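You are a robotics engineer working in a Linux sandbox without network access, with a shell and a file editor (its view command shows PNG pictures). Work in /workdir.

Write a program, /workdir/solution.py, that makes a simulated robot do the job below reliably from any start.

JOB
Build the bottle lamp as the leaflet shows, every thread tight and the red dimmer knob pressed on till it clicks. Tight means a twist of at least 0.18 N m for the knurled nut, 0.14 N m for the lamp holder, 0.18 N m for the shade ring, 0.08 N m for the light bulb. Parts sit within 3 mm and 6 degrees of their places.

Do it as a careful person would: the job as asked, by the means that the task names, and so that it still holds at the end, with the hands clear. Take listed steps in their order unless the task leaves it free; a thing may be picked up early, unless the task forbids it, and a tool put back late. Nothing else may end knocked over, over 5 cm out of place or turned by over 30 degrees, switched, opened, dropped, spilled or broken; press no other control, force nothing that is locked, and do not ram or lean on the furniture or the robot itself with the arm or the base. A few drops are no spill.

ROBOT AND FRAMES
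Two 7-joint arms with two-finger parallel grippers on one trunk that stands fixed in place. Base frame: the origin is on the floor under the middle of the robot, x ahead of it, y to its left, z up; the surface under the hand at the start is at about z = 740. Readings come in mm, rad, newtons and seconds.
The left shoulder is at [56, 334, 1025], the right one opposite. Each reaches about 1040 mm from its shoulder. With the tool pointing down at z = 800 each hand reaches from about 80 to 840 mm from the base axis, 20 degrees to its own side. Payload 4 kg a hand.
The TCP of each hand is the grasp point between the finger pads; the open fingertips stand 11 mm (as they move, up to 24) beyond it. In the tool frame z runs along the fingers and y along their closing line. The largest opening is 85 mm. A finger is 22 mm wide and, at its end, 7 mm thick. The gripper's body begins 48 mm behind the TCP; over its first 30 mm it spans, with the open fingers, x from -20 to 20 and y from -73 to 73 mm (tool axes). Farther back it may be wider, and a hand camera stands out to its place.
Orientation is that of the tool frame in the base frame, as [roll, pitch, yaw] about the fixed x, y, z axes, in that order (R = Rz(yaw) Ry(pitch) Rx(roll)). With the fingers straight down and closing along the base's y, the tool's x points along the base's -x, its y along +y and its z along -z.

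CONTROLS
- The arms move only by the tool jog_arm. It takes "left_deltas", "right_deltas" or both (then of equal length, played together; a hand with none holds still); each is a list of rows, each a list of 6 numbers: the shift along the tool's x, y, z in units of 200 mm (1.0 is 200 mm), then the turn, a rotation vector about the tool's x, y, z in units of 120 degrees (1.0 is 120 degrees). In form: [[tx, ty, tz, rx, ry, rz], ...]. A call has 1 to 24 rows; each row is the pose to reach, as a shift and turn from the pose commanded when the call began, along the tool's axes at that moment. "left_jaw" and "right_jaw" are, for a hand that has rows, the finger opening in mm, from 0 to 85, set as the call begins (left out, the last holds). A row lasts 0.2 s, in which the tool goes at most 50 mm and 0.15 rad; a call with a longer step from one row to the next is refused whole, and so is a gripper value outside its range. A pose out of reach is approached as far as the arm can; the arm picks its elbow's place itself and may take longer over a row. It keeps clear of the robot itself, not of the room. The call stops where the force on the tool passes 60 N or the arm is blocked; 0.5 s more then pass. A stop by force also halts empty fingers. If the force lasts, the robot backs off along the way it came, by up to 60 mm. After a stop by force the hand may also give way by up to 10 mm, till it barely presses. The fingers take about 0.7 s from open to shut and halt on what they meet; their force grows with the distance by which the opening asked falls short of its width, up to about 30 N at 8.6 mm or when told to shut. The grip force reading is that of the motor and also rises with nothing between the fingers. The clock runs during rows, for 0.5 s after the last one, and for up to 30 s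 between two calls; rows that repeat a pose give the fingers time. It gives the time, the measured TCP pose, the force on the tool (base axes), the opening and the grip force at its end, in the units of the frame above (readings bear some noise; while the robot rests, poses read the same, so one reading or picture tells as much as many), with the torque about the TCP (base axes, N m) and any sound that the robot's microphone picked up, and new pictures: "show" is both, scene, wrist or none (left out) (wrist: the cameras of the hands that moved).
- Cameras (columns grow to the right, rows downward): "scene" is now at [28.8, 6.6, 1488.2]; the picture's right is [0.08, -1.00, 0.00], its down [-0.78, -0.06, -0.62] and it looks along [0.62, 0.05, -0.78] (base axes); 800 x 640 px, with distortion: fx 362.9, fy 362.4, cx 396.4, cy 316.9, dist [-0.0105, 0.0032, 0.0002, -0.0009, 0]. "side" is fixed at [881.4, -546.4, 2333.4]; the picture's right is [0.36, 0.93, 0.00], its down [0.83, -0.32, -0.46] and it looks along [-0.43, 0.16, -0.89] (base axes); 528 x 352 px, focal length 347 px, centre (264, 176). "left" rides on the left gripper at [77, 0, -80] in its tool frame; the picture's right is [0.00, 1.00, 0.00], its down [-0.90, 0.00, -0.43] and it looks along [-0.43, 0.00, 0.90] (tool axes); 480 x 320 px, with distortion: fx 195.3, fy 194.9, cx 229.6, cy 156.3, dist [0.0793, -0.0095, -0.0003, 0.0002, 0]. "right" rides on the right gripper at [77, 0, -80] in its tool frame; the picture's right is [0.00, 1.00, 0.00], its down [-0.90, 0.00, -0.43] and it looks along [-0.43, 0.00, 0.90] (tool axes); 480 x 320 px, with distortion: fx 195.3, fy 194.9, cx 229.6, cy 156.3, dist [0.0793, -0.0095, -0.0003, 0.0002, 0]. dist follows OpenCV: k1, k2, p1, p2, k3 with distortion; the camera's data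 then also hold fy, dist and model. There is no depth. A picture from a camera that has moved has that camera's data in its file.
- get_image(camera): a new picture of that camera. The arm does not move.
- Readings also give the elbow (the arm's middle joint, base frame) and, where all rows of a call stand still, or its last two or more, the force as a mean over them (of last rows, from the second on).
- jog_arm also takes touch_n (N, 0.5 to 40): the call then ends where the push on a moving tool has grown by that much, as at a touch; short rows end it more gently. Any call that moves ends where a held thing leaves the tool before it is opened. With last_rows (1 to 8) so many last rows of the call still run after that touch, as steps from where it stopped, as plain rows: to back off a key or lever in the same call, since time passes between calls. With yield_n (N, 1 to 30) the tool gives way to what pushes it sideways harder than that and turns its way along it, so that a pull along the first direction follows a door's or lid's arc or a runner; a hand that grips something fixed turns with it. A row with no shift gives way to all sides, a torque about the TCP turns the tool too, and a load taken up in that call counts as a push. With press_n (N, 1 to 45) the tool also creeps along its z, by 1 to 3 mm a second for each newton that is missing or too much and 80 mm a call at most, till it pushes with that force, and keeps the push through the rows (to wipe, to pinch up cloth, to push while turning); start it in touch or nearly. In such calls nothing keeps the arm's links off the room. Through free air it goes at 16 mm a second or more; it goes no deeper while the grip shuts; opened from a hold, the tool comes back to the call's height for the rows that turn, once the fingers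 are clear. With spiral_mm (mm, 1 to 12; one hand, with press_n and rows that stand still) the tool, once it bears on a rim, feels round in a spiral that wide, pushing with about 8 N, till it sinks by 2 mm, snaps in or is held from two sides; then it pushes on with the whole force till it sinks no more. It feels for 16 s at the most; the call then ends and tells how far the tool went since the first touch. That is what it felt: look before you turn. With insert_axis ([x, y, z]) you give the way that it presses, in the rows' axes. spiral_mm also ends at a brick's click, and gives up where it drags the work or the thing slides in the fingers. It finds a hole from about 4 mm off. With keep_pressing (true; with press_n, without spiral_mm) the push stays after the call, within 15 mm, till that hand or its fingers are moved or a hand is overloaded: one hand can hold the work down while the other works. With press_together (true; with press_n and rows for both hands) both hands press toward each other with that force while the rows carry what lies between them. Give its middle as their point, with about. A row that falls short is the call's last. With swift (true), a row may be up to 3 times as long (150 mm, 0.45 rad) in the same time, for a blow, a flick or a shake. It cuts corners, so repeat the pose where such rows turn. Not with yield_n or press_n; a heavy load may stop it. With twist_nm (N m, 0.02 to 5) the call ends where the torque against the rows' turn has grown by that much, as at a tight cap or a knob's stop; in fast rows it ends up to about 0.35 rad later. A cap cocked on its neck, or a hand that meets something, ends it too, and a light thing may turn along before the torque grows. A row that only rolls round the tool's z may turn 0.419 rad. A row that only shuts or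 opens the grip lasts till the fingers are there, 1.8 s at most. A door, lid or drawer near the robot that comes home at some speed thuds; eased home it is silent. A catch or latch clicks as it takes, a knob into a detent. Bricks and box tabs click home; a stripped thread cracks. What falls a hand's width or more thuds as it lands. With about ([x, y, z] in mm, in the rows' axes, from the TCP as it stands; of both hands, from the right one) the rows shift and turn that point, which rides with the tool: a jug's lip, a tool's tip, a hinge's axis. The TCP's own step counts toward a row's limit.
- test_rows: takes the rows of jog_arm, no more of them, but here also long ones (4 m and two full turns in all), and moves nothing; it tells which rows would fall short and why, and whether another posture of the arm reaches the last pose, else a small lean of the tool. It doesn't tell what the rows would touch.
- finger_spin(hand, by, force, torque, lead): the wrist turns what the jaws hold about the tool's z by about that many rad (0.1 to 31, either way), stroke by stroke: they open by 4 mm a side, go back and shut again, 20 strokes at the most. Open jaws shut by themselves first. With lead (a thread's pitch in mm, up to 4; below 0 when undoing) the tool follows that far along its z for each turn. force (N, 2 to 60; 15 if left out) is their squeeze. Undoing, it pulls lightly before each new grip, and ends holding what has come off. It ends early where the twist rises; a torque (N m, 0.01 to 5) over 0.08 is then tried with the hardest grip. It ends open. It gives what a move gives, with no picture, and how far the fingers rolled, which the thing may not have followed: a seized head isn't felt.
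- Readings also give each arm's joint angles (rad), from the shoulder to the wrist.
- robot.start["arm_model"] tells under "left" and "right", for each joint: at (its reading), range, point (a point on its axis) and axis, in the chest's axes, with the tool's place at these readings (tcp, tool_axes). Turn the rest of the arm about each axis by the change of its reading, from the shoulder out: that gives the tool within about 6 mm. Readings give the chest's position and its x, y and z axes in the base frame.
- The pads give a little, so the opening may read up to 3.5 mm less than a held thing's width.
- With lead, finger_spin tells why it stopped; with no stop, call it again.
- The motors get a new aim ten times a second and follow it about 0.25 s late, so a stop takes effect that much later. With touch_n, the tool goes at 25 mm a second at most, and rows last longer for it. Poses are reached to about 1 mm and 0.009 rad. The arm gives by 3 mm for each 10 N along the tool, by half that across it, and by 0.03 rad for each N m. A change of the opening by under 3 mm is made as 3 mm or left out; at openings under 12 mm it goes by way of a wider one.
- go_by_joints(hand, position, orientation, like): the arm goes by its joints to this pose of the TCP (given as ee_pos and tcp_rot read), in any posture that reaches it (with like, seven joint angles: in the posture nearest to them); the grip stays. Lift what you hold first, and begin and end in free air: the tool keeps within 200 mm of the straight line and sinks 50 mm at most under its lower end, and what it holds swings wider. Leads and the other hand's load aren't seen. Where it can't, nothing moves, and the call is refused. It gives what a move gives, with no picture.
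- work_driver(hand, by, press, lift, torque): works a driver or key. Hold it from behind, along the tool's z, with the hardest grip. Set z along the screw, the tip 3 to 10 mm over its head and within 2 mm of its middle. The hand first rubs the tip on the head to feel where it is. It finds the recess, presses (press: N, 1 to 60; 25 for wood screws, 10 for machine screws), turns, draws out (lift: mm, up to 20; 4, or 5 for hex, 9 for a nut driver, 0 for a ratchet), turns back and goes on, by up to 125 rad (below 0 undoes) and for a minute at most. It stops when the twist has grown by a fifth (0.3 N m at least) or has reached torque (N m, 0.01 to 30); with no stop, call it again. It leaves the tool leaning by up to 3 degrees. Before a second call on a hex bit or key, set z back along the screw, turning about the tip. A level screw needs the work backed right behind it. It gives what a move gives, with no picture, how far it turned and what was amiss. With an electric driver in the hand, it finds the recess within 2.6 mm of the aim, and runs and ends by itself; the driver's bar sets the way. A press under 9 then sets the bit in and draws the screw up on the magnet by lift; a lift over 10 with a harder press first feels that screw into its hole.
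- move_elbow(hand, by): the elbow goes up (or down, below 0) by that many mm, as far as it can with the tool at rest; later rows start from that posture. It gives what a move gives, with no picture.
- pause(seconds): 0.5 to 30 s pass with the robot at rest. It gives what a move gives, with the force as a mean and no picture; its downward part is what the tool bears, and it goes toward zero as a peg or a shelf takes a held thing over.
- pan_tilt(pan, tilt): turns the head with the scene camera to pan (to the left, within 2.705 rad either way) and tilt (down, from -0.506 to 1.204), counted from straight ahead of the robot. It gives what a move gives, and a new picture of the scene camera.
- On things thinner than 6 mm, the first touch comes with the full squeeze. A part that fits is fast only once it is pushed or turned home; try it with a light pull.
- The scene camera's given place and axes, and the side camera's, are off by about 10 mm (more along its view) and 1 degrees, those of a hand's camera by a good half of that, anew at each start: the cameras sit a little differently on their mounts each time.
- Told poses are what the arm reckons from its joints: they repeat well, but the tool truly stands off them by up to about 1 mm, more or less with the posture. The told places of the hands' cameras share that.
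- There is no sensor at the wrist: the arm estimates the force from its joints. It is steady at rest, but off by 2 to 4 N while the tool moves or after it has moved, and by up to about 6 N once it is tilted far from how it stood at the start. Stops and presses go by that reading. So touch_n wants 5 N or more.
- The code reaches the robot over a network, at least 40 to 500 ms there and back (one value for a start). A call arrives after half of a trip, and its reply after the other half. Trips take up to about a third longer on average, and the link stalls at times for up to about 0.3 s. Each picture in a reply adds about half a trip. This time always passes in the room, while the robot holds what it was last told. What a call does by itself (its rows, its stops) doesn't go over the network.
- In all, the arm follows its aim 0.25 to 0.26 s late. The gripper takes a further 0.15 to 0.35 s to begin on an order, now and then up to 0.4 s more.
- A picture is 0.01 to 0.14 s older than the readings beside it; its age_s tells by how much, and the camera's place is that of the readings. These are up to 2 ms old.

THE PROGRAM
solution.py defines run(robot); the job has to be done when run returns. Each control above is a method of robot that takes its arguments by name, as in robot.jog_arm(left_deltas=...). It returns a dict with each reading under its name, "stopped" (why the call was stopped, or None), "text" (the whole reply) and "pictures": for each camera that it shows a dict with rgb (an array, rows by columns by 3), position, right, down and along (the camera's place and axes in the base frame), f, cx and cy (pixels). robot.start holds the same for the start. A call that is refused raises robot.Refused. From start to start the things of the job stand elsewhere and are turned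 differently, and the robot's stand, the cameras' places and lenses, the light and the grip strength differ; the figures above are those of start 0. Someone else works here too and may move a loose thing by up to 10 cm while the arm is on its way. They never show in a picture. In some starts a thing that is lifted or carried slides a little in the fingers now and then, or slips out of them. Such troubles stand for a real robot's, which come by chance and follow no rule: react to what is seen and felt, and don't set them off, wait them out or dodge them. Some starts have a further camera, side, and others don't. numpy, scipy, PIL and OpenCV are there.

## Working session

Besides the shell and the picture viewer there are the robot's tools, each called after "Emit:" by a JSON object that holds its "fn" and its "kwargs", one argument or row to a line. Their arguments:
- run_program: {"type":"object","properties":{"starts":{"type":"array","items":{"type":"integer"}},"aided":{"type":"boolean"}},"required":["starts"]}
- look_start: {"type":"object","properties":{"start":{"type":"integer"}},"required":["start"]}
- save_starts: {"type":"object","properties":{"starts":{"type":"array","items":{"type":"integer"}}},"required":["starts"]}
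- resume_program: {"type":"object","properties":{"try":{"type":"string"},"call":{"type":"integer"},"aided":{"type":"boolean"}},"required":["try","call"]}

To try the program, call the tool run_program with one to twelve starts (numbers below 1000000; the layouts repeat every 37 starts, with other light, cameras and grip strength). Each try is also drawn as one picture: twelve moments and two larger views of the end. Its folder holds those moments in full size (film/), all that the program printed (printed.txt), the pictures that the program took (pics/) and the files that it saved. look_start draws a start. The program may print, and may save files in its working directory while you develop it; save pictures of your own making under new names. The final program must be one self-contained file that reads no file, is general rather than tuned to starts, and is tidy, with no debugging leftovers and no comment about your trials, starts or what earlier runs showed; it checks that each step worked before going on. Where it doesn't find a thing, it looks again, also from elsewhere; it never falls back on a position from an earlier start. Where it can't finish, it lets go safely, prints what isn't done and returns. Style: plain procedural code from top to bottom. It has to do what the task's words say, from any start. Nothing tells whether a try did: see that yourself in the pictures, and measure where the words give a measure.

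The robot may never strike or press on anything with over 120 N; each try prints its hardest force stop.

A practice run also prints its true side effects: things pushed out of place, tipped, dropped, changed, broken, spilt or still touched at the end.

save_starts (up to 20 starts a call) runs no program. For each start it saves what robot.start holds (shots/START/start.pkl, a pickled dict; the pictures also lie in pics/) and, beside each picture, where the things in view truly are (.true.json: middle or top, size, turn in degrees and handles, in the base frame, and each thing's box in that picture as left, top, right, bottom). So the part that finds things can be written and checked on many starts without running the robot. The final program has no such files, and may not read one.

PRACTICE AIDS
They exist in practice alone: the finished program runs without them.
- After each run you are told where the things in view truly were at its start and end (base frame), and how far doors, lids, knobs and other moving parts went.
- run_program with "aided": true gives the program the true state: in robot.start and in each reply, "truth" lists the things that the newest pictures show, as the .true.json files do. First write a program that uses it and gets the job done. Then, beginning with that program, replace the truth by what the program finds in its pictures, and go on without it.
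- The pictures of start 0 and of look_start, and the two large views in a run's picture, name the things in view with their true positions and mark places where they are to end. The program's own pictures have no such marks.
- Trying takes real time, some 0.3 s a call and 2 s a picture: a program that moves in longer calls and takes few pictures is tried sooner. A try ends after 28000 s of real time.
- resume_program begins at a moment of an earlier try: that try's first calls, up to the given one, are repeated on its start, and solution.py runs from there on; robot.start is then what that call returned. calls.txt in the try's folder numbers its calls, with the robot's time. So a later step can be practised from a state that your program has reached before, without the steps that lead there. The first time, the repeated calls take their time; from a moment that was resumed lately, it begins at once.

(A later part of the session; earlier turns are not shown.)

```bash
cd /workdir && ls && wc -l src/* && cat mk.sh && cat dev/ed.py && cat src/a_base.py src/b_motion.py
```

```text
dev
mk.sh
pics
runs
shots
solution.py
src
src_bak1
src_bak2
src_bak3
src_bak4
start0
tmp
   116 src/a_base.py
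   390 src/b_motion.py
   170 src/c_shapes.py
   286 src/d_vision.py
   116 src/e_calib.py
   262 src/f_find.py
   289 src/g_world.py
   225 src/h_plan.py
   374 src/i_steps.py
  2228 total
#!/bin/bash
# ./mk.sh            -> final program;   ./mk.sh dev/spy.py [more] -> with development additions
cat src/[a-z]_*.py "$@" > solution.py && python3 -c "compile(open('solution.py').read(),'solution.py','exec')"
import re,glob
def rep(old,new,count=1):
    hits=[f for f in glob.glob('/workdir/src/*.py') if old in open(f).read()]
    assert len(hits)==1,(len(hits),old[:70])
    s=open(hits[0]).read();assert count==0 or s.count(old)==count,(s.count(old),old[:70])
    open(hits[0],'w').write(s.replace(old,new))
def func(name,new):
    """replace a top-level function (new may hold several, or be empty)"""
    for f in glob.glob('/workdir/src/*.py'):
        s=open(f).read();m=re.search(r'^def %s\(.*?(?=^\S|\Z)'%re.escape(name),s,re.S|re.M)
        m=re.search(r'^def %s\([^\n]*\n(?:[ \t][^\n]*\n|\n)*'%re.escape(name),s,re.M)
        if m:
            last=m.end()==len(s);body=new.strip('\n')
            open(f,'w').write((s[:m.start()]+(body+('\n' if last else '\n\n\n') if body else '')+s[m.end():]).rstrip('\n')+'\n');return
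    raise KeyError(name)
"""Builds the bottle lamp of the leaflet with two arms and their hand cameras.

Lengths are in mm and angles in degrees unless a name says otherwise.
"""
import itertools
import re

import cv2
import numpy as np
from scipy.optimize import least_squares
from scipy.spatial.transform import Rotation

UP = np.array([0.0, 0.0, 1.0])
HANDS = ("left", "right")
TABLE_Z = 740.0
BOARD_Z = 749.0
BOARD_HALF = (170.0, 430.0)
FOOT_TOP = 777.0
SHAFT_RADIUS = 52.0
TRAVEL_Z = 915.0
HOVER = 12.0
GIVE = 0.15  # mm that the arm gives sideways for each newton

# The leaflet's steps: the height of each part's underside on the lamp, and the top of what it goes onto.
STEPS = {
    "knob": (777.0, 786.0), "cup": (777.0, 978.0), "bottle": (781.5, 978.0), "collar": (873.5, 978.0),
    "cap": (893.5, 978.0), "yellow bead": (906.5, 978.0), "spacer": (928.5, 978.0), "green bead": (938.5, 978.0),
    "nut": (956.5, 978.0), "holder": (970.0, 978.0), "carrier": (992.0, 1022.0), "ring": (1001.0, 1022.0),
    "bulb": (1003.0, 1022.0), "shade": (995.0, 1072.0),
}

# How far each thread runs, its pitch, the twist (N m) for it, and how high above the part's underside the fingertips go.
THREADS = {"nut": (10.0, 1.5, 0.26, 2.5), "holder": (5.0, 1.5, 0.21, 27.0), "ring": (6.0, 2.0, 0.26, 2.5),
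           "bulb": (8.0, 2.5, 0.12, 35.0)}

# The stretch of each part, from its underside, that the pads hold, and the best angle between tool and axis.
GRIPS = {
    "foot": (165, 195, 55), "knob": (3, 14, 25), "cup": (0.5, 12.5, 55), "bottle": (92, 120, 35), "collar": (0.5, 13, 30),
    "cap": (0.5, 9.5, 30), "yellow bead": (9, 13, 30), "spacer": (0.5, 9.5, 30), "green bead": (7, 11, 30),
    "nut": (0.5, 10.5, 20), "holder": (25, 52, 30), "carrier": (0.5, 8.5, 10), "ring": (0.5, 11.5, 20),
    "bulb": (46, 50, -35), "shade": (100, 110, 25),
}

STATE = {}


class StepFailed(Exception):
    """A step did not work out; the caller may try it again."""


class LampMoved(StepFailed):
    """The lamp was found elsewhere than expected, and its new place has been noted."""


# ---------------------------------------------------------------- geometry

def unit(v):
    v = np.asarray(v, float)
    return v / np.maximum(np.linalg.norm(v, axis=-1, keepdims=True), 1e-12)


def wrap(angle):
    return (np.asarray(angle) + 180.0) % 360.0 - 180.0


def heading(v):
    return float(np.degrees(np.arctan2(v[1], v[0])))


def level(angle):
    return np.array([np.cos(np.radians(angle)), np.sin(np.radians(angle)), 0.0])


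def angle_between(a, b):
    return float(np.degrees(np.arccos(np.clip(unit(a) @ unit(b), -1, 1))))


def tool_rot(azimuth, tilt=0.0, roll=0.0):
    """Tool pointing down with its camera toward azimuth; tilt swings the fingers that way."""
    angles = np.stack(np.broadcast_arrays(azimuth, roll, -np.asarray(tilt, float)), -1)
    return Rotation.from_euler("ZXY", angles, degrees=True).as_matrix() @ np.diag([1.0, -1.0, -1.0])


def turned_by(angles):
    """Rotations about the upward direction."""
    return Rotation.from_rotvec(np.radians(angles)[..., None] * UP).as_matrix()


def frame_along(axis, start=UP):
    """The least rotation that takes the direction start to axis."""
    cross = np.cross(start, axis)
    if np.linalg.norm(cross) < 1e-9:
        return np.eye(3) if axis @ start > 0 else np.diag([1.0, -1.0, -1.0])
    return Rotation.from_rotvec(unit(cross) * np.arctan2(np.linalg.norm(cross), axis @ start)).as_matrix()


def leaning(azimuth, tilt):
    return level(azimuth) * np.sin(np.radians(tilt)) + UP * np.cos(np.radians(tilt))


def apart(a, b):
    """Level distance between points."""
    return np.linalg.norm(np.asarray(a)[..., :2] - np.asarray(b)[..., :2], axis=-1)


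def circle(radius, count):
    return radius * np.array([level(angle) for angle in np.arange(count) * 360 / count])


def combinations(*values):
    return [grid.ravel().astype(float) for grid in np.meshgrid(*values, indexing="ij")]


def jitter(count):
    """Noise for the merits of choices, so that a step that is tried again is done in another way."""
    return 3.0 * min(STATE["setbacks"], 3) * STATE["random"].random(count)

# ---------------------------------------------------------------- the robot's calls

def call(control, **arguments):
    """Calls the robot, keeps its readings, and notices a click, a catch letting go, or a part leaving the fingers."""
    reply = getattr(STATE["robot"], control)(**arguments)
    if "left_ee_pos" in reply:
        STATE["reply"] = reply
    for sound in re.findall("snap|click|pop", " ".join(re.findall("^heard.*", reply["text"], re.M))):
        STATE["clicked"] = sound != "pop"
    for hand, hold in list(STATE["held"].items()):
        if opening(hand) < grip_width(hold["name"]) / 2 or hand + " hand): the held thing left" in (reply["stopped"] or ""):
            del STATE["held"][hand]
            STATE["fallen"].add(hold["name"])
            STATE["lost at"][hold["name"]] = pose(hand)[0]
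            raise StepFailed("it slipped out of the fingers")
    return reply


def pose(hand):
    reply = STATE["reply"]
    return (np.array(reply[hand + "_ee_pos"], float),
            Rotation.from_euler("xyz", reply[hand + "_tcp_rot"]).as_matrix())


def opening(hand):
    return float(STATE["reply"][hand + "_grip_width"])


def other_hand(hand):
    return HANDS[1 - HANDS.index(hand)]


def jog(hand, poses, jaw=None, **options):
    """Plays up to 24 poses, each a position and an orientation, in one call."""
    origin, axes = STATE["aim"].get(hand) or pose(hand)
    rows = [np.r_[axes.T @ (p - origin) / 200.0,
                  Rotation.from_matrix(axes.T @ r).as_rotvec() / np.radians(120)].tolist() for p, r in poses]
    options[hand + "_deltas"] = rows
    if jaw is not None:
        options[hand + "_jaw"] = float(np.clip(jaw, 0, 85))
    reply = call("jog_arm", **options)
    position, rot = pose(hand)
    arrived = (np.linalg.norm(position - poses[-1][0]) < 2.5 and not reply["stopped"] and "press_n" not in options
               and Rotation.from_matrix(rot.T @ poses[-1][1]).magnitude() < 0.025)
    STATE["aim"][hand] = poses[-1] if arrived else None
    return arrived


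def aim(hand):
    """The pose that the hand was last told to hold."""
    return STATE["aim"].get(hand) or pose(hand)


def line(start, end, step=45.0, turn=7.5):
    """Evenly spaced poses after start up to end."""
    rotvec = Rotation.from_matrix(start[1].T @ end[1]).as_rotvec()
    count = max(1, int(np.ceil(max(np.linalg.norm(end[0] - start[0]) / step, np.degrees(np.linalg.norm(rotvec)) / turn))))
    return [(start[0] + (end[0] - start[0]) * s, start[1] @ Rotation.from_rotvec(rotvec * s).as_matrix())
            for s in np.arange(1, count + 1) / count]


def play(hand, poses, jaw=None, **options):
    """Plays any number of poses; tells whether the hand got to the last one."""
    for first in range(0, len(poses), 24):
        if not jog(hand, poses[first:first + 24], jaw, **options):
            gap = np.linalg.norm(pose(hand)[0] - poses[first:first + 24][-1][0])
            if STATE["reply"]["stopped"] or gap > 8 or first + 24 >= len(poses):
                return False
        jaw = None
    return True


def move(hand, position, rot=None, jaw=None, step=45.0, **options):
    start = aim(hand)
    end = (np.asarray(position, float), start[1] if rot is None else rot)
    return play(hand, line(start, end, step), jaw, **options)


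def shift(hand, by, **options):
    return move(hand, aim(hand)[0] + np.asarray(by, float), **options)


def set_jaw(hand, width):
    jog(hand, [aim(hand)], width)
    return opening(hand)


# ---------------------------------------------------------------- reach

def arm_model(start, hand):
    model = start["arm_model"][hand]
    chest, axes = np.array(start["chest position"]), np.array(start["chest axes"]).T
    points = np.array(model["point"]) @ axes.T + chest
    tcp = axes @ np.array(model["tcp"]) + chest
    return {"at": np.array(model["at"]), "range": np.array(model["range"]), "points": points, "tcp": tcp,
            "axes": unit(np.array(model["axis"]) @ axes.T),
            "rot": Rotation.from_matrix(axes @ np.array(model["tool_axes"]).T).as_matrix(),
            "shoulder": np.array([points[0, 0], points[0, 1], points[1, 2]]),
            "upper": np.linalg.norm(points[3] - points[1]), "fore": np.linalg.norm(points[5] - points[3]),
            "wrist": np.linalg.norm(tcp - points[5])}


def forward(hand, joints):
    """Tool positions and orientations for rows of joint angles (rad)."""
    arm = STATE["arms"][hand]
    rots, offsets = np.tile(np.eye(3), (len(joints), 1, 1)), np.zeros((len(joints), 3))
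    for point, axis, angles in zip(arm["points"], arm["axes"], (joints - arm["at"]).T):
        turns = Rotation.from_rotvec(axis * angles[:, None]).as_matrix()
        offsets = offsets + (rots @ (point - turns @ point)[..., None])[..., 0]
        rots = rots @ turns
    return rots @ arm["tcp"] + offsets, rots @ arm["rot"]


def elbow_up(hand, positions, rots):
    """Elbows, wrists and joint angles (rad) in the arm's usual posture, with the elbow at its highest."""
    arm = STATE["arms"][hand]
    wrists = positions - arm["wrist"] * rots[:, :, 2]
    out = wrists - arm["shoulder"]
    span, flat = np.linalg.norm(out, axis=1), np.hypot(out[:, 0], out[:, 1])
    upper, fore = arm["upper"], arm["fore"]
    bend = np.arccos(np.clip((span ** 2 - upper ** 2 - fore ** 2) / (2 * upper * fore), -1, 1))
    lean = np.arctan2(flat, out[:, 2]) - np.arctan2(fore * np.sin(bend), upper + fore * np.cos(bend))
    swing = np.arctan2(out[:, 1], out[:, 0])
    ahead = np.stack([np.cos(swing), np.sin(swing), 0 * swing], 1)
    elbows = arm["shoulder"] + upper * (ahead * np.sin(lean)[:, None] + UP * np.cos(lean)[:, None])
    forearm = Rotation.from_euler("ZY", np.stack([swing, lean + bend], 1)).as_matrix()
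    local = forearm.transpose(0, 2, 1) @ rots @ np.diag([-1.0, -1.0, 1.0])
    pitch = np.arccos(np.clip(local[:, 2, 2], -1, 1))
    twist, spin = np.arctan2(local[:, 1, 2], local[:, 0, 2]), np.arctan2(local[:, 2, 1], -local[:, 2, 0])
    mirror = 1.0 if hand == "left" else -1.0
    return elbows, wrists, np.stack([-mirror * swing, lean, 0 * lean, bend, mirror * twist, pitch, mirror * spin], 1)


def reach_margin(hand, positions, rots):
    """How far (about rad) each pose stays inside the comfortable joint ranges; below 0 it is not used."""
    _, wrists, joints = elbow_up(hand, positions, rots)
    arm = STATE["arms"][hand]
    span = np.linalg.norm(wrists - arm["shoulder"], axis=1)
    inward = wrists[:, 1] * (-1.0 if hand == "left" else 1.0)
    return np.min([(arm["upper"] + arm["fore"] - 12 - span) / 80, 2.42 - joints[:, 3], 1.95 - joints[:, 5],
                   joints[:, 5] - 0.2, 2.75 - np.abs(joints[:, 6]), 2.5 - np.abs(joints[:, 4]),
                   2.0 - np.abs(joints[:, 0]), joints[:, 1] + 0.7,
                   (np.hypot(wrists[:, 0], wrists[:, 1]) - 230) / 100, (230 - inward) / 100], axis=0)


def reach_merit(hand, stations, rots):
    """For each orientation, how easily the arm serves all its stations: up to 10, or -inf."""
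    margin = np.min([reach_margin(hand, positions, rots) for positions in stations], axis=0)
    return np.where(margin > 0, 40 * np.minimum(margin, 0.25), -np.inf)


def usual_joints(hand, place):
    return elbow_up(hand, place[0][None], place[1][None])[2][0]


# ---------------------------------------------------------------- clearance

def fingertip(width):
    """How far the fingertips stand beyond the TCP at this opening."""
    return 24.0 - 57.15 + np.sqrt(57.15 ** 2 - (width / 2 - 5.5) ** 2)


def hand_spheres(width):
    """Spheres (x, y, z, radius in the tool frame) that stand for the hand; the first 24 are its fingers."""
    half, tip = width / 2, fingertip(width)
    fingers = [(x, side * (half + out), tip - back, radius) for side in (-1, 1)
               for out, back, radius, xs in ((3.7, 3.5, 3.7, (-7.3, 0, 7.3)), (7, 12, 7, (-4.5, 0, 4.5)),
                                             (7, 22, 7.5, (-4.5, 0, 4.5)), (9, 33, 9, (-5, 0, 5))) for x in xs]
    links = [(x, side * y, z, radius) for side in (-1, 1) for x in (-6, 6)
             for y, z, radius in ((half + 14, tip - 47, 13), (half / 2 + 34, tip - 62, 14),
                                  (half / 4 + 48, -60, 15), (half / 2 + 15, -55, 14))]
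    body = [(0, y, -68, 20) for y in (-30, 0, 30)] + [(0, 0, -122, 42)] + [(0, 0, z, 47) for z in (-165, -210, -260, -309)]
    box = [(-47, y, z, 12) for y in (-13, 13) for z in (-91, -112)] + [(-54, y, -85, 4) for y in (-18, 0, 18)]
    camera = [(80, y, -100, 21) for y in (-6, 6)] + [(52, 0, -115, 10)] + [(62, y, -156, 22) for y in (-28, 0, 28)]
    return np.array(fingers + links + body + box + camera, float)


def seen_from(thing, points):
    """Level coordinates of points in the frame of the board or the leaflet."""
    return np.moveaxis((np.asarray(points)[..., :2] - STATE[thing]["centre"]) @ STATE[thing]["axes"], -1, 0)


def floor_height(points):
    """Height of the board or the table under these points."""
    x, y = seen_from("board", points)
    return np.where((np.abs(x) <= BOARD_HALF[0]) & (np.abs(y) <= BOARD_HALF[1]), BOARD_Z, TABLE_Z)


def corner_gap(a, b):
    """Distance from a solid that is bounded two ways, given how far outside each bound a point lies."""
    return np.hypot(np.maximum(a, 0), np.maximum(b, 0)) + np.minimum(np.maximum(a, b), 0)


def post_gaps(centres, radii, posts):
    """Gaps, up to 40, between spheres and upright posts (x, y, radius, bottom, top)."""
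    x, y, z = np.moveaxis(centres, -1, 0).astype(np.float32)
    gaps = np.zeros_like(x) + (radii + 40).astype(np.float32)
    near = np.max(radii) + 40
    low, high = centres.reshape(-1, 3).min(0) - near, centres.reshape(-1, 3).max(0) + near
    for px, py, radius, bottom, top in np.asarray(posts, np.float32):
        if low[0] - radius < px < high[0] + radius and low[1] - radius < py < high[1] + radius and low[2] < top and bottom < high[2]:
            gaps = np.minimum(gaps, corner_gap(np.hypot(x - px, y - py) - radius, np.maximum(z - top, bottom - z)))
    return gaps - radii


def floor_gaps(centres, radii):
    x, y = seen_from("board", centres)
    beside = np.maximum(np.abs(x) - BOARD_HALF[0], np.abs(y) - BOARD_HALF[1])
    return np.minimum(centres[..., 2] - TABLE_Z, corner_gap(beside, centres[..., 2] - BOARD_Z)) - radii


def thing_gaps(centres, radii, posts):
    """Gaps between spheres and the posts, the leaflet, and the cloths at either end of the table."""
    x, y = seen_from("board", centres)
    behind, along = seen_from("leaflet", centres)
    height = centres[..., 2]
    cloths = np.max([np.where(y > 0, 460, 500) - np.abs(y), 50 - x, height - 800], axis=0)
    leaflet = np.max([0.5 * (height - TABLE_Z) - 0.866 * behind - 3, height - 1012, np.abs(along) - 225], axis=0)
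    return np.minimum(np.minimum(cloths, leaflet) - radii, post_gaps(centres, radii, posts))


def placed(spheres, positions, rots):
    return positions[:, None] + spheres[:, :3] @ rots.transpose(0, 2, 1), spheres[:, 3]


def hand_gaps(positions, rots, width, posts):
    """Least gaps of the fingers to the floor, of the fingers to things, and of the rest of the hand to either."""
    fingers, rest = (placed(spheres, positions, rots) for spheres in np.split(hand_spheres(width), [24]))
    return (floor_gaps(*fingers).min(1), thing_gaps(*fingers, posts).min(1),
            np.minimum(floor_gaps(*rest), thing_gaps(*rest, posts)).min(1))


def forearm_gaps(hand, positions, rots, posts):
    """Least gap of the forearm, allowing for an elbow that has swung some way to either side."""
    elbows, wrists, _ = elbow_up(hand, positions, rots)
    aside = unit(np.cross(wrists - STATE["arms"][hand]["shoulder"], UP))
    elbows = elbows[:, None] + 110 * aside[:, None] * np.array([-1, 0, 1])[:, None] - 25 * UP
    centres = np.hstack([wrists[:, None] + share * (elbows - wrists[:, None]) for share in (0.2, 0.4, 0.6, 0.8)])
    return np.minimum(floor_gaps(centres, 62.0), thing_gaps(centres, np.full(12, 62.0), posts)).min(1)


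def clearance(hand, positions, rots, width, posts):
    """Least gap of the hand, its load and the forearm to anything."""
    gaps = [*hand_gaps(positions, rots, width, posts), forearm_gaps(hand, positions, rots, posts)]
    if hand in STATE["held"]:
        load = placed(STATE["held"][hand]["spheres"], positions, rots)
        gaps.append(np.minimum(floor_gaps(*load), thing_gaps(*load, posts)).min(1))
    return np.min(gaps, axis=0)


# ---------------------------------------------------------------- travel

def stacked(poses):
    return np.array([p for p, _ in poses]), np.array([r for _, r in poses])


def joint_line(hand, start, end):
    """Closely spaced poses of the tool as the joints go evenly from one pose to the other."""
    joints = [usual_joints(hand, start), usual_joints(hand, end)]
    share = np.linspace(0, 1, 8 + int(25 * np.abs(joints[1] - joints[0]).max()))[:, None]
    positions, rots = forward(hand, joints[0] + share * (joints[1] - joints[0]))
    positions += (start[0] - positions[0]) * (1 - share) + (end[0] - positions[-1]) * share
    return list(zip(positions[1:-1], rots[1:-1])) + [end]


def thin_out(start, poses):
    """Poses along the same path, as far apart as rows may be."""
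    positions, rots = stacked([start] + poses)
    turns = Rotation.from_matrix(rots[:-1].transpose(0, 2, 1) @ rots[1:]).as_rotvec()
    steps = np.maximum(np.linalg.norm(np.diff(positions, axis=0), axis=1) / 46, np.linalg.norm(turns, axis=1) / 0.138)
    way = np.r_[0, np.cumsum(steps + 1e-9)]
    rows = []
    for mark in np.linspace(0, way[-1], int(np.ceil(way[-1])) + 1)[1:-1]:
        k = np.searchsorted(way, mark) - 1
        share = (mark - way[k]) / (way[k + 1] - way[k])
        rows.append((positions[k] + share * (positions[k + 1] - positions[k]),
                     rots[k] @ Rotation.from_rotvec(share * turns[k]).as_matrix()))
    return rows + [poses[-1]]


def plan_path(hand, goal, width):
    """A short path in three legs (up, across, down) that is in reach and keeps clear of things."""
    start, posts = aim(hand), obstacles()
    shoulder = STATE["arms"][hand]["shoulder"]
    ends = clearance(hand, *stacked([start, goal]), width, posts)
    far = np.linalg.norm((goal[0] - start[0])[:2]) > 120

    def risk(poses):
        positions, rots = stacked(poses)
        gaps = clearance(hand, positions, rots, width, posts)
        usual = np.minimum(ends[0] - 2 + 0.15 * np.linalg.norm(positions - start[0], axis=1),
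                           ends[1] - 2 + 0.15 * np.linalg.norm(positions - goal[0], axis=1))
        if (gaps < np.minimum(usual - 2, 5.0)).any():
            return np.inf
        return 25.0 * max(0.0, (np.minimum(usual, 24.0) - gaps).max())

    def legs(end):
        inward = unit((shoulder - end[0]) * [1, 1, 0])
        back = unit(-end[1][:, 2] * [1, 1, 0])
        lowest = min(0.0, reach_margin(hand, *stacked([end]))[0]) - 0.05
        asides = (0 * UP, 70 * back, 100 * inward, 200 * inward, -100 * inward)
        found = [(0.0, [end])]
        for first in (50 * UP, -50 * end[1][:, 2], *circle(55.0, 8)):
            for rise, aside in itertools.product((0, 60, 130, 210, 290, 370), asides):
                knee, top = (end[0] + first, end[1]), (end[0] + first + rise * UP + aside, end[1])
                poses = [end] + line(end, knee, 12.0) + line(knee, top, 12.0)
                if top[0][2] < 1260 and reach_margin(hand, *stacked(poses)).min() > lowest:
                    found.append((np.linalg.norm(first) + rise + np.linalg.norm(aside) + risk(poses), poses))
            found = [(cost, poses) for cost, poses in found if np.isfinite(cost)]
            if len(found) > 4:
                break
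        return [(cost + 4 * far * max(0.0, TRAVEL_Z - poses[-1][0][2]), poses) for cost, poses in found]

    ups, downs = legs(start), legs(goal)
    routes = sorted(((a + b + np.linalg.norm(up[-1][0] - down[-1][0]), up, down) for a, up in ups for b, down in downs),
                    key=lambda route: route[0])
    best, best_cost = None, np.inf
    for cost, up, down in routes[:40] + routes[40::max(1, len(routes) // 120)]:
        if cost >= best_cost:
            break
        across = joint_line(hand, up[-1], down[-1])
        cost += risk(across[::2] + across[-1:])
        if cost < best_cost:
            best, best_cost = up + across + down[::-1], cost
    return best


def raise_elbow(hand):
    lack = elbow_up(hand, *stacked([pose(hand)]))[0][0, 2] - STATE["reply"][hand + "_elbow"][2]
    if lack > 25:
        STATE["aim"][hand] = None
        call("move_elbow", hand=hand, by=float(min(lack + 20, 400)))


def follow(hand, position, rot, jaw=None):
    """Takes the hand along a clear path toward a pose, raising the elbow as it sinks; tells whether it got there."""
    path = plan_path(hand, (position, rot), max(opening(hand), jaw or 0))
    if path is None:
        raise StepFailed("no clear way for the %s hand" % hand)
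    rows = thin_out(path[0], path)
    cuts = np.linspace(0, len(rows) - 4, 2 + len(rows) // 18).astype(int) if len(rows) > 8 else [0]
    for first, last in zip(cuts, [*cuts[1:], len(rows)]):
        raise_elbow(hand)
        jog(hand, line(aim(hand), rows[first], 48.0, 8.2) + rows[first + 1:last], jaw)
        if STATE["reply"]["stopped"]:
            raise StepFailed("the %s hand was stopped on its way" % hand)
        if np.linalg.norm(pose(hand)[0] - rows[last - 1][0]) > (25 if last < len(rows) else 6):
            return False
    return Rotation.from_matrix(pose(hand)[1].T @ rot).magnitude() < 0.06


def rest_pose(hand):
    return np.array([370.0, 500.0 if hand == "left" else -500.0, 1060.0]), tool_rot(0.0)


def unwind(hand):
    """Takes the hand to its resting place by the joints, if it is not there yet or the arm is twisted out of its usual posture."""
    position, rot = rest_pose(hand)
    joints = usual_joints(hand, (position, rot))
    if np.abs(STATE["reply"][hand + "_joint angles"] - joints).max() > 1.3 or np.linalg.norm(pose(hand)[0] - position) > 30:
        STATE["aim"][hand] = None
        try:
            call("go_by_joints", hand=hand, position=(position + 25 * UP).tolist(),
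                 orientation=Rotation.from_matrix(rot).as_euler("xyz").tolist(), like=joints.tolist())
        except STATE["robot"].Refused:
            move(hand, position)
    STATE["parked"][hand] = True


def park(hand):
    """Takes a hand out to its side, where it is not in the other one's way."""
    position, rot = rest_pose(hand)
    if not follow(hand, position, rot):
        follow(hand, position, pose(hand)[1])
    if np.linalg.norm(pose(hand)[0] - position) > 150:
        raise StepFailed("the %s hand does not get out of the way" % hand)
    unwind(hand)


def travel(hand, position, rot, jaw=None):
    """Takes the hand to a pose, by way of its resting place if the arm's posture does not get there."""
    if not STATE["parked"][other_hand(hand)]:
        park(other_hand(hand))
    for _ in range(2):
        STATE["parked"][hand] = False
        if follow(hand, position, rot, jaw):
            return
        park(hand)
    raise StepFailed("the %s hand does not get to its pose" % hand)
```

```bash
cd /workdir && cat src/g_world.py
```

```text
# ---------------------------------------------------------------- what lies where

def part_posts(skip=()):
    return [post for name, place in STATE["parts"].items() if name not in skip for post in posts_of(name, place)]


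def fixtures():
    """Posts for the bulb's stand and the pegs of the board."""
    stand = [(*on_board(-30 + x, -150 + y)[:2], 11.0, TABLE_Z, 765.0) for x in (-11, 11) for y in (-11, 11)]
    return stand + [(*on_board(-90, y)[:2], 4.5, TABLE_Z, 760.0) for y in (160, 230, 300)]


def obstacles(skip=()):
    """Posts for all that stands on the table; until it has been surveyed, one big post."""
    return part_posts(skip) + fixtures() if STATE["surveyed"] else [(600.0, 0.0, 600.0, TABLE_Z, 990.0)]


def lamp_parts():
    return ["foot"] + STATE["built"]


def loose_kin(name):
    """The parts, not yet on the lamp, that have the same colour as this one."""
    return [other for other in LOOKS if LOOKS[other][0] == LOOKS[name][0] and other not in STATE["built"]]


def overlap(fits):
    return any(apart(a["centre"], b["centre"]) < 0.8 * (radius_of(m) + radius_of(n))
               for (m, a), (n, b) in itertools.combinations(fits.items(), 2))


def note_place(name, place):
    """Notes where a part is; what is built on the foot goes along with it."""
    STATE["parts"][name] = place
    for built in STATE["built"] if name == "foot" else []:
        before = STATE["parts"][built]
        STATE["parts"][built] = dict(before, centre=np.r_[seat_of(built)["centre"][:2], before["centre"][2]])


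def seat_of(name):
    """The place of a part on the finished lamp, its spokes turned as the leaflet shows them from above."""
    centre = np.r_[STATE["parts"]["foot"]["centre"][:2], STEPS[name][0] + half_height(name)]
    guide = STATE["parts"]["carrier"]["spoke"] if name == "shade" else STATE["shaft"]
    return upright(centre + STATE["shaft"] * (name == "knob"), heading(guide) + 45)


def run_of(name):
    """How far above its seat a part rests before it is screwed or pressed home."""
    return THREADS[name][0] if name in THREADS else 2.0 * (name == "knob")


# ---------------------------------------------------------------- looking

def look(hand):
    STATE["pictures"][hand] = call("get_image", camera=hand)["pictures"][hand]
    STATE["aim"][hand] = None
    return make_view(STATE["pictures"][hand], hand, pose(hand), opening(hand))


def look_at(target, radius, distances, slant, skip=()):
    """Takes a picture of the surroundings of a point, about slant off the vertical.

    It is taken from where little hides the point, the table is behind it, and it has not just been seen from.
    """
    azimuths, tilts, distances = combinations(np.arange(-180, 180, 20), (-10, 10, 30, 45, 60, 80), distances)
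    rots = tool_rot(azimuths, tilts)
    rays = rots @ CAMERA_AXES[:, 2]
    eyes, bearings = target - distances[:, None] * rays, unit(rays[:, :2])
    positions, posts = eyes - rots @ CAMERA_PLACE, obstacles()
    seen = 1 - hidden(eyes[:, None], target + circle(radius, 8), part_posts(skip)).mean(1)
    backed = on_table(target + rays * (TABLE_Z - target[2]) / rays[:, 2:]) | (slant > 45)
    stale = sum(np.maximum(bearings @ bearing, 0) for point, bearing in STATE["looks"] if np.linalg.norm(point - target) < 30)
    merits = 50 * seen + 10 * backed - 15 * stale - 0.4 * np.abs(np.abs(tilts - 25.5) - slant) - 0.06 * distances + jitter(len(rots))
    choices = []
    for hand in HANDS:
        gaps = clearance(hand, positions, rots, 85, posts)
        turns = np.abs(elbow_up(hand, positions, rots)[2] - usual_joints(hand, pose(hand))).max(1)
        way = np.linalg.norm(positions - pose(hand)[0], axis=1) + 100 * turns + 300 * STATE["parked"][hand]
        total = merits + np.where(gaps > 10, np.minimum(gaps, 28), -np.inf) + reach_merit(hand, [positions], rots) - 0.012 * way
        choices.append((total.max(), hand, total.argmax()))
    merit, hand, best = max(choices)
    if not np.isfinite(merit):
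        raise StepFailed("no hand gets a look at it")
    STATE["looks"].append((target, bearings[best]))
    travel(hand, positions[best], rots[best], 85)
    return look(hand)


def survey(_):
    """Looks over the table with both hands, calibrates their cameras and notes where the parts lie."""
    views = []
    for hand, side in zip(HANDS, (1, -1)):
        for eye, azimuth, tilt, jaw in (((520, 290, 1165), 0, 25, 85), ((440, 150, 1130), -60, 8, 40),
                                        ((560, 260, 1150), -75, 50, 85), ((450, 240, 1150), 40, 25, 55)):
            rot = tool_rot(side * azimuth, tilt)
            travel(hand, np.array(eye) * [1, side, 1] - rot @ CAMERA_PLACE, rot, jaw)
            views.append(look(hand))
    calibrate(views)
    find_leaflet(views)
    find_parts(views)
    if "foot" not in STATE["parts"]:
        hunt("foot")
    STATE["surveyed"] = True


def find_parts(views):
    """Notes the places of all parts, sharing out the spots among those of one colour."""
    for kin in dict.fromkeys(tuple(loose_kin(name)) for name in LOOKS):
        blockers = part_posts()
        fits = [search(views, name, on_board(50, 0), (270, 600), blockers, 2 + len(kin)) + [None] for name in kin]
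        shares = [{name: fit for name, fit in zip(kin, share) if fit} for share in itertools.product(*fits)]
        STATE["parts"].update(max((share for share in shares if not overlap(share)),
                                  key=lambda share: sum(fit["merit"] for fit in share.values())))


def review(view, near, skip):
    """Notes which loose parts round a point have been moved."""
    for name, place in list(STATE["parts"].items()):
        if name not in lamp_parts() + skip and apart(place["centre"], near) < 220:
            blockers = part_posts([name])
            weight, colour, _ = evidence(view, name, place["centre"], place["axis"], level_moves(4.0), blockers)
            if weight > 0.3 and colour.max() < 0.2:
                for fit in search([view], name, place["centre"], (120, 120), blockers, 2)[:1]:
                    if convincing(name, fit):
                        STATE["parts"][name] = fit


def inspect(name):
    """Looks closely at where a part is thought to be and notes which one lies there and how.

    Gives the view if it is this part.
    """
    place, kin = STATE["parts"][name], loose_kin(name)
    skip = lamp_parts() if name == "foot" else [other for other in kin if other in STATE["parts"]
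                                                and apart(STATE["parts"][other]["centre"], place["centre"]) < 15]
    spot = place["centre"] - UP * (90 if name == "foot" else 0)
    view = look_at(spot, radius_of(name), 1.5 * size_of(name) + np.array([160, 220, 300]), 35, skip)
    review(view, spot, skip)
    blockers = part_posts(skip)
    fits = [(other, fit) for other in kin for tilt in LOOKS[other][1] for fit in fit_at([view], other, spot, tilt, blockers)]
    fits.append((name, polish([view], name, place["centre"], place["axis"], blockers)))
    found, fit = max(fits, key=lambda entry: entry[1]["merit"] * (1.08 if entry[0] == name else 1.0))
    if found == name and convincing(name, fit):
        note_place(name, fit)
        return view
    STATE["lost at"][name] = spot
    if name != "foot":
        del STATE["parts"][name]
    if convincing(found, fit):
        STATE["lost at"][name] = STATE["parts"].get(found, place)["centre"]
        STATE["parts"][found] = fit
    return None


def hunt(name):
    """Looks over the table, from where a part was last seen outward, and gives a close view of it."""
    last, refuted = np.r_[STATE["lost at"].get(name, on_board(0, 0))[:2], BOARD_Z], []
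    spots = sorted((on_board(x, y) for x in (-110, 130) for y in (-450, -270, -90, 90, 270, 450)), key=lambda spot: apart(spot, last))
    for spot in [last, last] + spots:
        try:
            view = look_at(spot, 70.0, (300, 370, 450), 15)
        except StepFailed:
            continue
        blockers = part_posts(lamp_parts() if name == "foot" else [name])
        for fit in search([view], name, spot, (190, 190), blockers, 6)[:2]:
            if convincing(name, fit, 0.7) and all(apart(fit["centre"], other) > 15 for other in refuted):
                note_place(name, fit)
                close = inspect(name)
                if close:
                    return close
                refuted.append(fit["centre"])
    raise StepFailed("it is nowhere to be seen")


def locate(name):
    """Makes sure where a loose part lies and gives a close view of it."""
    return (inspect(name) if name in STATE["parts"] else None) or hunt(name)


def track(name, views):
    """Fits a loose part anew with the last of these views added; tells whether it is still there."""
    place = STATE["parts"][name]
    blockers = blocking(views, place["centre"], 2 * size_of(name), part_posts([name]))
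    centre = best_move(views[-1:], name, place["centre"], place["axis"], level_moves(7.0), blockers)[1]
    fits = [polish(views, name, start, place["axis"], blockers) for start in (place["centre"], centre)]
    fit = max(fits, key=lambda fit: fit["score"])
    last = rated(views[-1:], name, fit["centre"], fit["axis"], blockers)
    there = last["score"] > 0.2 or last["edges"] > 0.55
    if there:
        note_place(name, fit)
    return there


def see_lamp(view, blockers=(), skip=()):
    """Fits the foot with all that is built on it to a view and notes where it stands."""
    foot = STATE["parts"]["foot"]
    expected = np.r_[foot["centre"][:2], eye_of(view)[0][2] - 170]
    section = np.vstack([raised(SHAPES[name], STATE["parts"][name]["centre"][2] - expected[2])
                         for name in lamp_parts() if name != "knob" and name not in skip])
    for reach in (0, 120):
        tries = [slide(view, section, expected + [x, y, 0], UP, 12.0, blockers) for x, y in disc(reach, 17.0)]
        starts = [expected] + [start for _, start in sorted(tries, key=lambda entry: -entry[0])[:4]]
        centre, _, support = max((refine([view], section, start, UP, (3, 3, 0), blockers=blockers) for start in starts),
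                                 key=lambda fit: fit[2])
        if support > 0.52 and apart(centre, expected) < 5:
            break
    moved = apart(centre, expected) > 10
    if support < (0.5 if moved else 0.35):
        STATE["lamp unsure"] = True
        raise StepFailed("the lamp is not where it was")
    note_place("foot", dict(foot, centre=np.r_[centre[:2], foot["centre"][2]]))
    if moved:
        raise LampMoved("the lamp has been moved")


def see_hold(view):
    """Fits the held part to a view, in case it has slid or swung in the fingers since it was picked up."""
    hand, (position, rot) = view["hand"], view["tool"]
    hold = STATE["held"][hand]
    name, side = hold["name"], rot[:, 1]
    guess, height = carried(hold, rot, position), np.mean(GRIPS[name][:2]) - half_height(name)
    pivot = guess["centre"] + height * guess["axis"]
    across = unit(np.cross(pivot - eye_of(view)[0], side))
    frame = np.array([side, across, np.cross(side, across)]).T

    def fit_from(centre, axis, depth, lean):
        centre, axis, support = refine([view], raised(SHAPES[name], -height), centre + height * axis, axis,
                                       (0.2, 2.0, depth), (lean, 0), (2.0, 1.25, 1.25), frame=frame)
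        return support - 0.004 * angle_between(axis, guess["axis"]), centre - height * axis, axis

    moves = np.arange(-10, 10.1, 0.5)[:, None] * across
    axes = Rotation.from_rotvec(np.radians([0, -3, 3, -7, 7, -15, 15, -25, 25])[:, None] * side).apply(guess["axis"])
    tries = [(*best_move([view], name, pivot - height * axis, axis, moves), axis) for axis in axes]
    starts = [(pivot - height * axis, axis) for axis in axes[:3]] + [entry[1:] for entry in sorted(tries, key=lambda entry: -entry[0])[:3]]
    free = max((fit_from(centre, axis, 0.8, 4.0) for centre, axis in starts), key=lambda fit: fit[0])
    firm = fit_from(guess["centre"], guess["axis"], 0, 0 if hold["stood"] else 1.0)
    support, centre, axis = free if free[0] > firm[0] + (0.06 if name == "shade" else 0.12) else firm
    if support < 0.22:
        raise StepFailed("it cannot be made out in the fingers")
    place = {"centre": centre, "axis": axis, "spoke": frame_along(axis, guess["axis"]) @ guess["spoke"]}
    note_hold(hand, name, place, hold["stood"])
    return place


def note_hold(hand, name, place, stood):
    """Notes a part in the tool frame, and whether it stood upright when it was gripped, which makes its tilt sure."""
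    position, rot = pose(hand)
    hold = carried(place, rot.T, -rot.T @ position)
    STATE["held"][hand] = dict(hold, name=name, stood=stood, spheres=spheres_of(name, hold))


def held_place(hand):
    position, rot = pose(hand)
    return carried(STATE["held"][hand], rot, position)


def see_on_lamp(name):
    """Looks for a part on the lamp and notes it there; gives how far it is above its seat, or None if it is not seated."""
    seat, others = seat_of(name), [other for other in lamp_parts() if other != name]
    loose = name in ("knob", "shade")
    view = look_at(seat["centre"], radius_of(name) + 4, 1.5 * size_of(name) + np.array([160, 220, 300]), 0 if name == "shade" else 60, [name])
    hiding = posts_of(name, seat)
    see_lamp(view, hiding[-1:] if name == "shade" else hiding, [name])
    seat = seat_of(name)
    blockers = [post for other in others for post in posts_of(other, STATE["parts"][other], 0.5)]
    blockers = [] if name == "shade" else blocking([view], seat["centre"], 3 * size_of(name), blockers + part_posts(others + [name]))
    rises = np.arange(-2.0, STEPS[name][1] - STEPS[name][0] + 6, 0.5)
    fits = []
    for moves, price in ((rises[rises < run_of(name) + 3, None] * UP, 1.0), (rises[:, None] * UP, 0.7)):
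        centre = best_move([view], name, seat["centre"], UP, level_moves(9.0) if loose else moves, blockers)[1]
        centre = refine([view], SHAPES[name], centre, UP, (3, 3, 0) if loose else (0, 0, 2), blockers=blockers)[0]
        fits.append((price, rated([view], name, centre, UP, blockers)))
    fit = max(fits, key=lambda entry: entry[0] * entry[1]["score"])[1]
    if name in STATE["built"]:
        STATE["built"].remove(name)
    if fit["score"] < (0.1 if fit["edges"] > 0.42 else 0.27):
        STATE["parts"].pop(name, None)
        STATE["lost at"][name] = seat["centre"]
        return None
    spoke = find_spoke([view], name, fit, blockers) if name in SPOKED else fit["spoke"]
    STATE["parts"][name] = dict(fit, spoke=spoke)
    rise = fit["centre"][2] - seat["centre"][2]
    if apart(fit["centre"], seat["centre"]) > (2.0 if name == "shade" else 4.5) or rise > run_of(name) + 3.5:
        return None
    STATE["built"].append(name)
    STATE["parts"][name] = upright(seat["centre"] + np.clip(rise, 0, run_of(name)) * UP, heading(spoke))
    return rise
```

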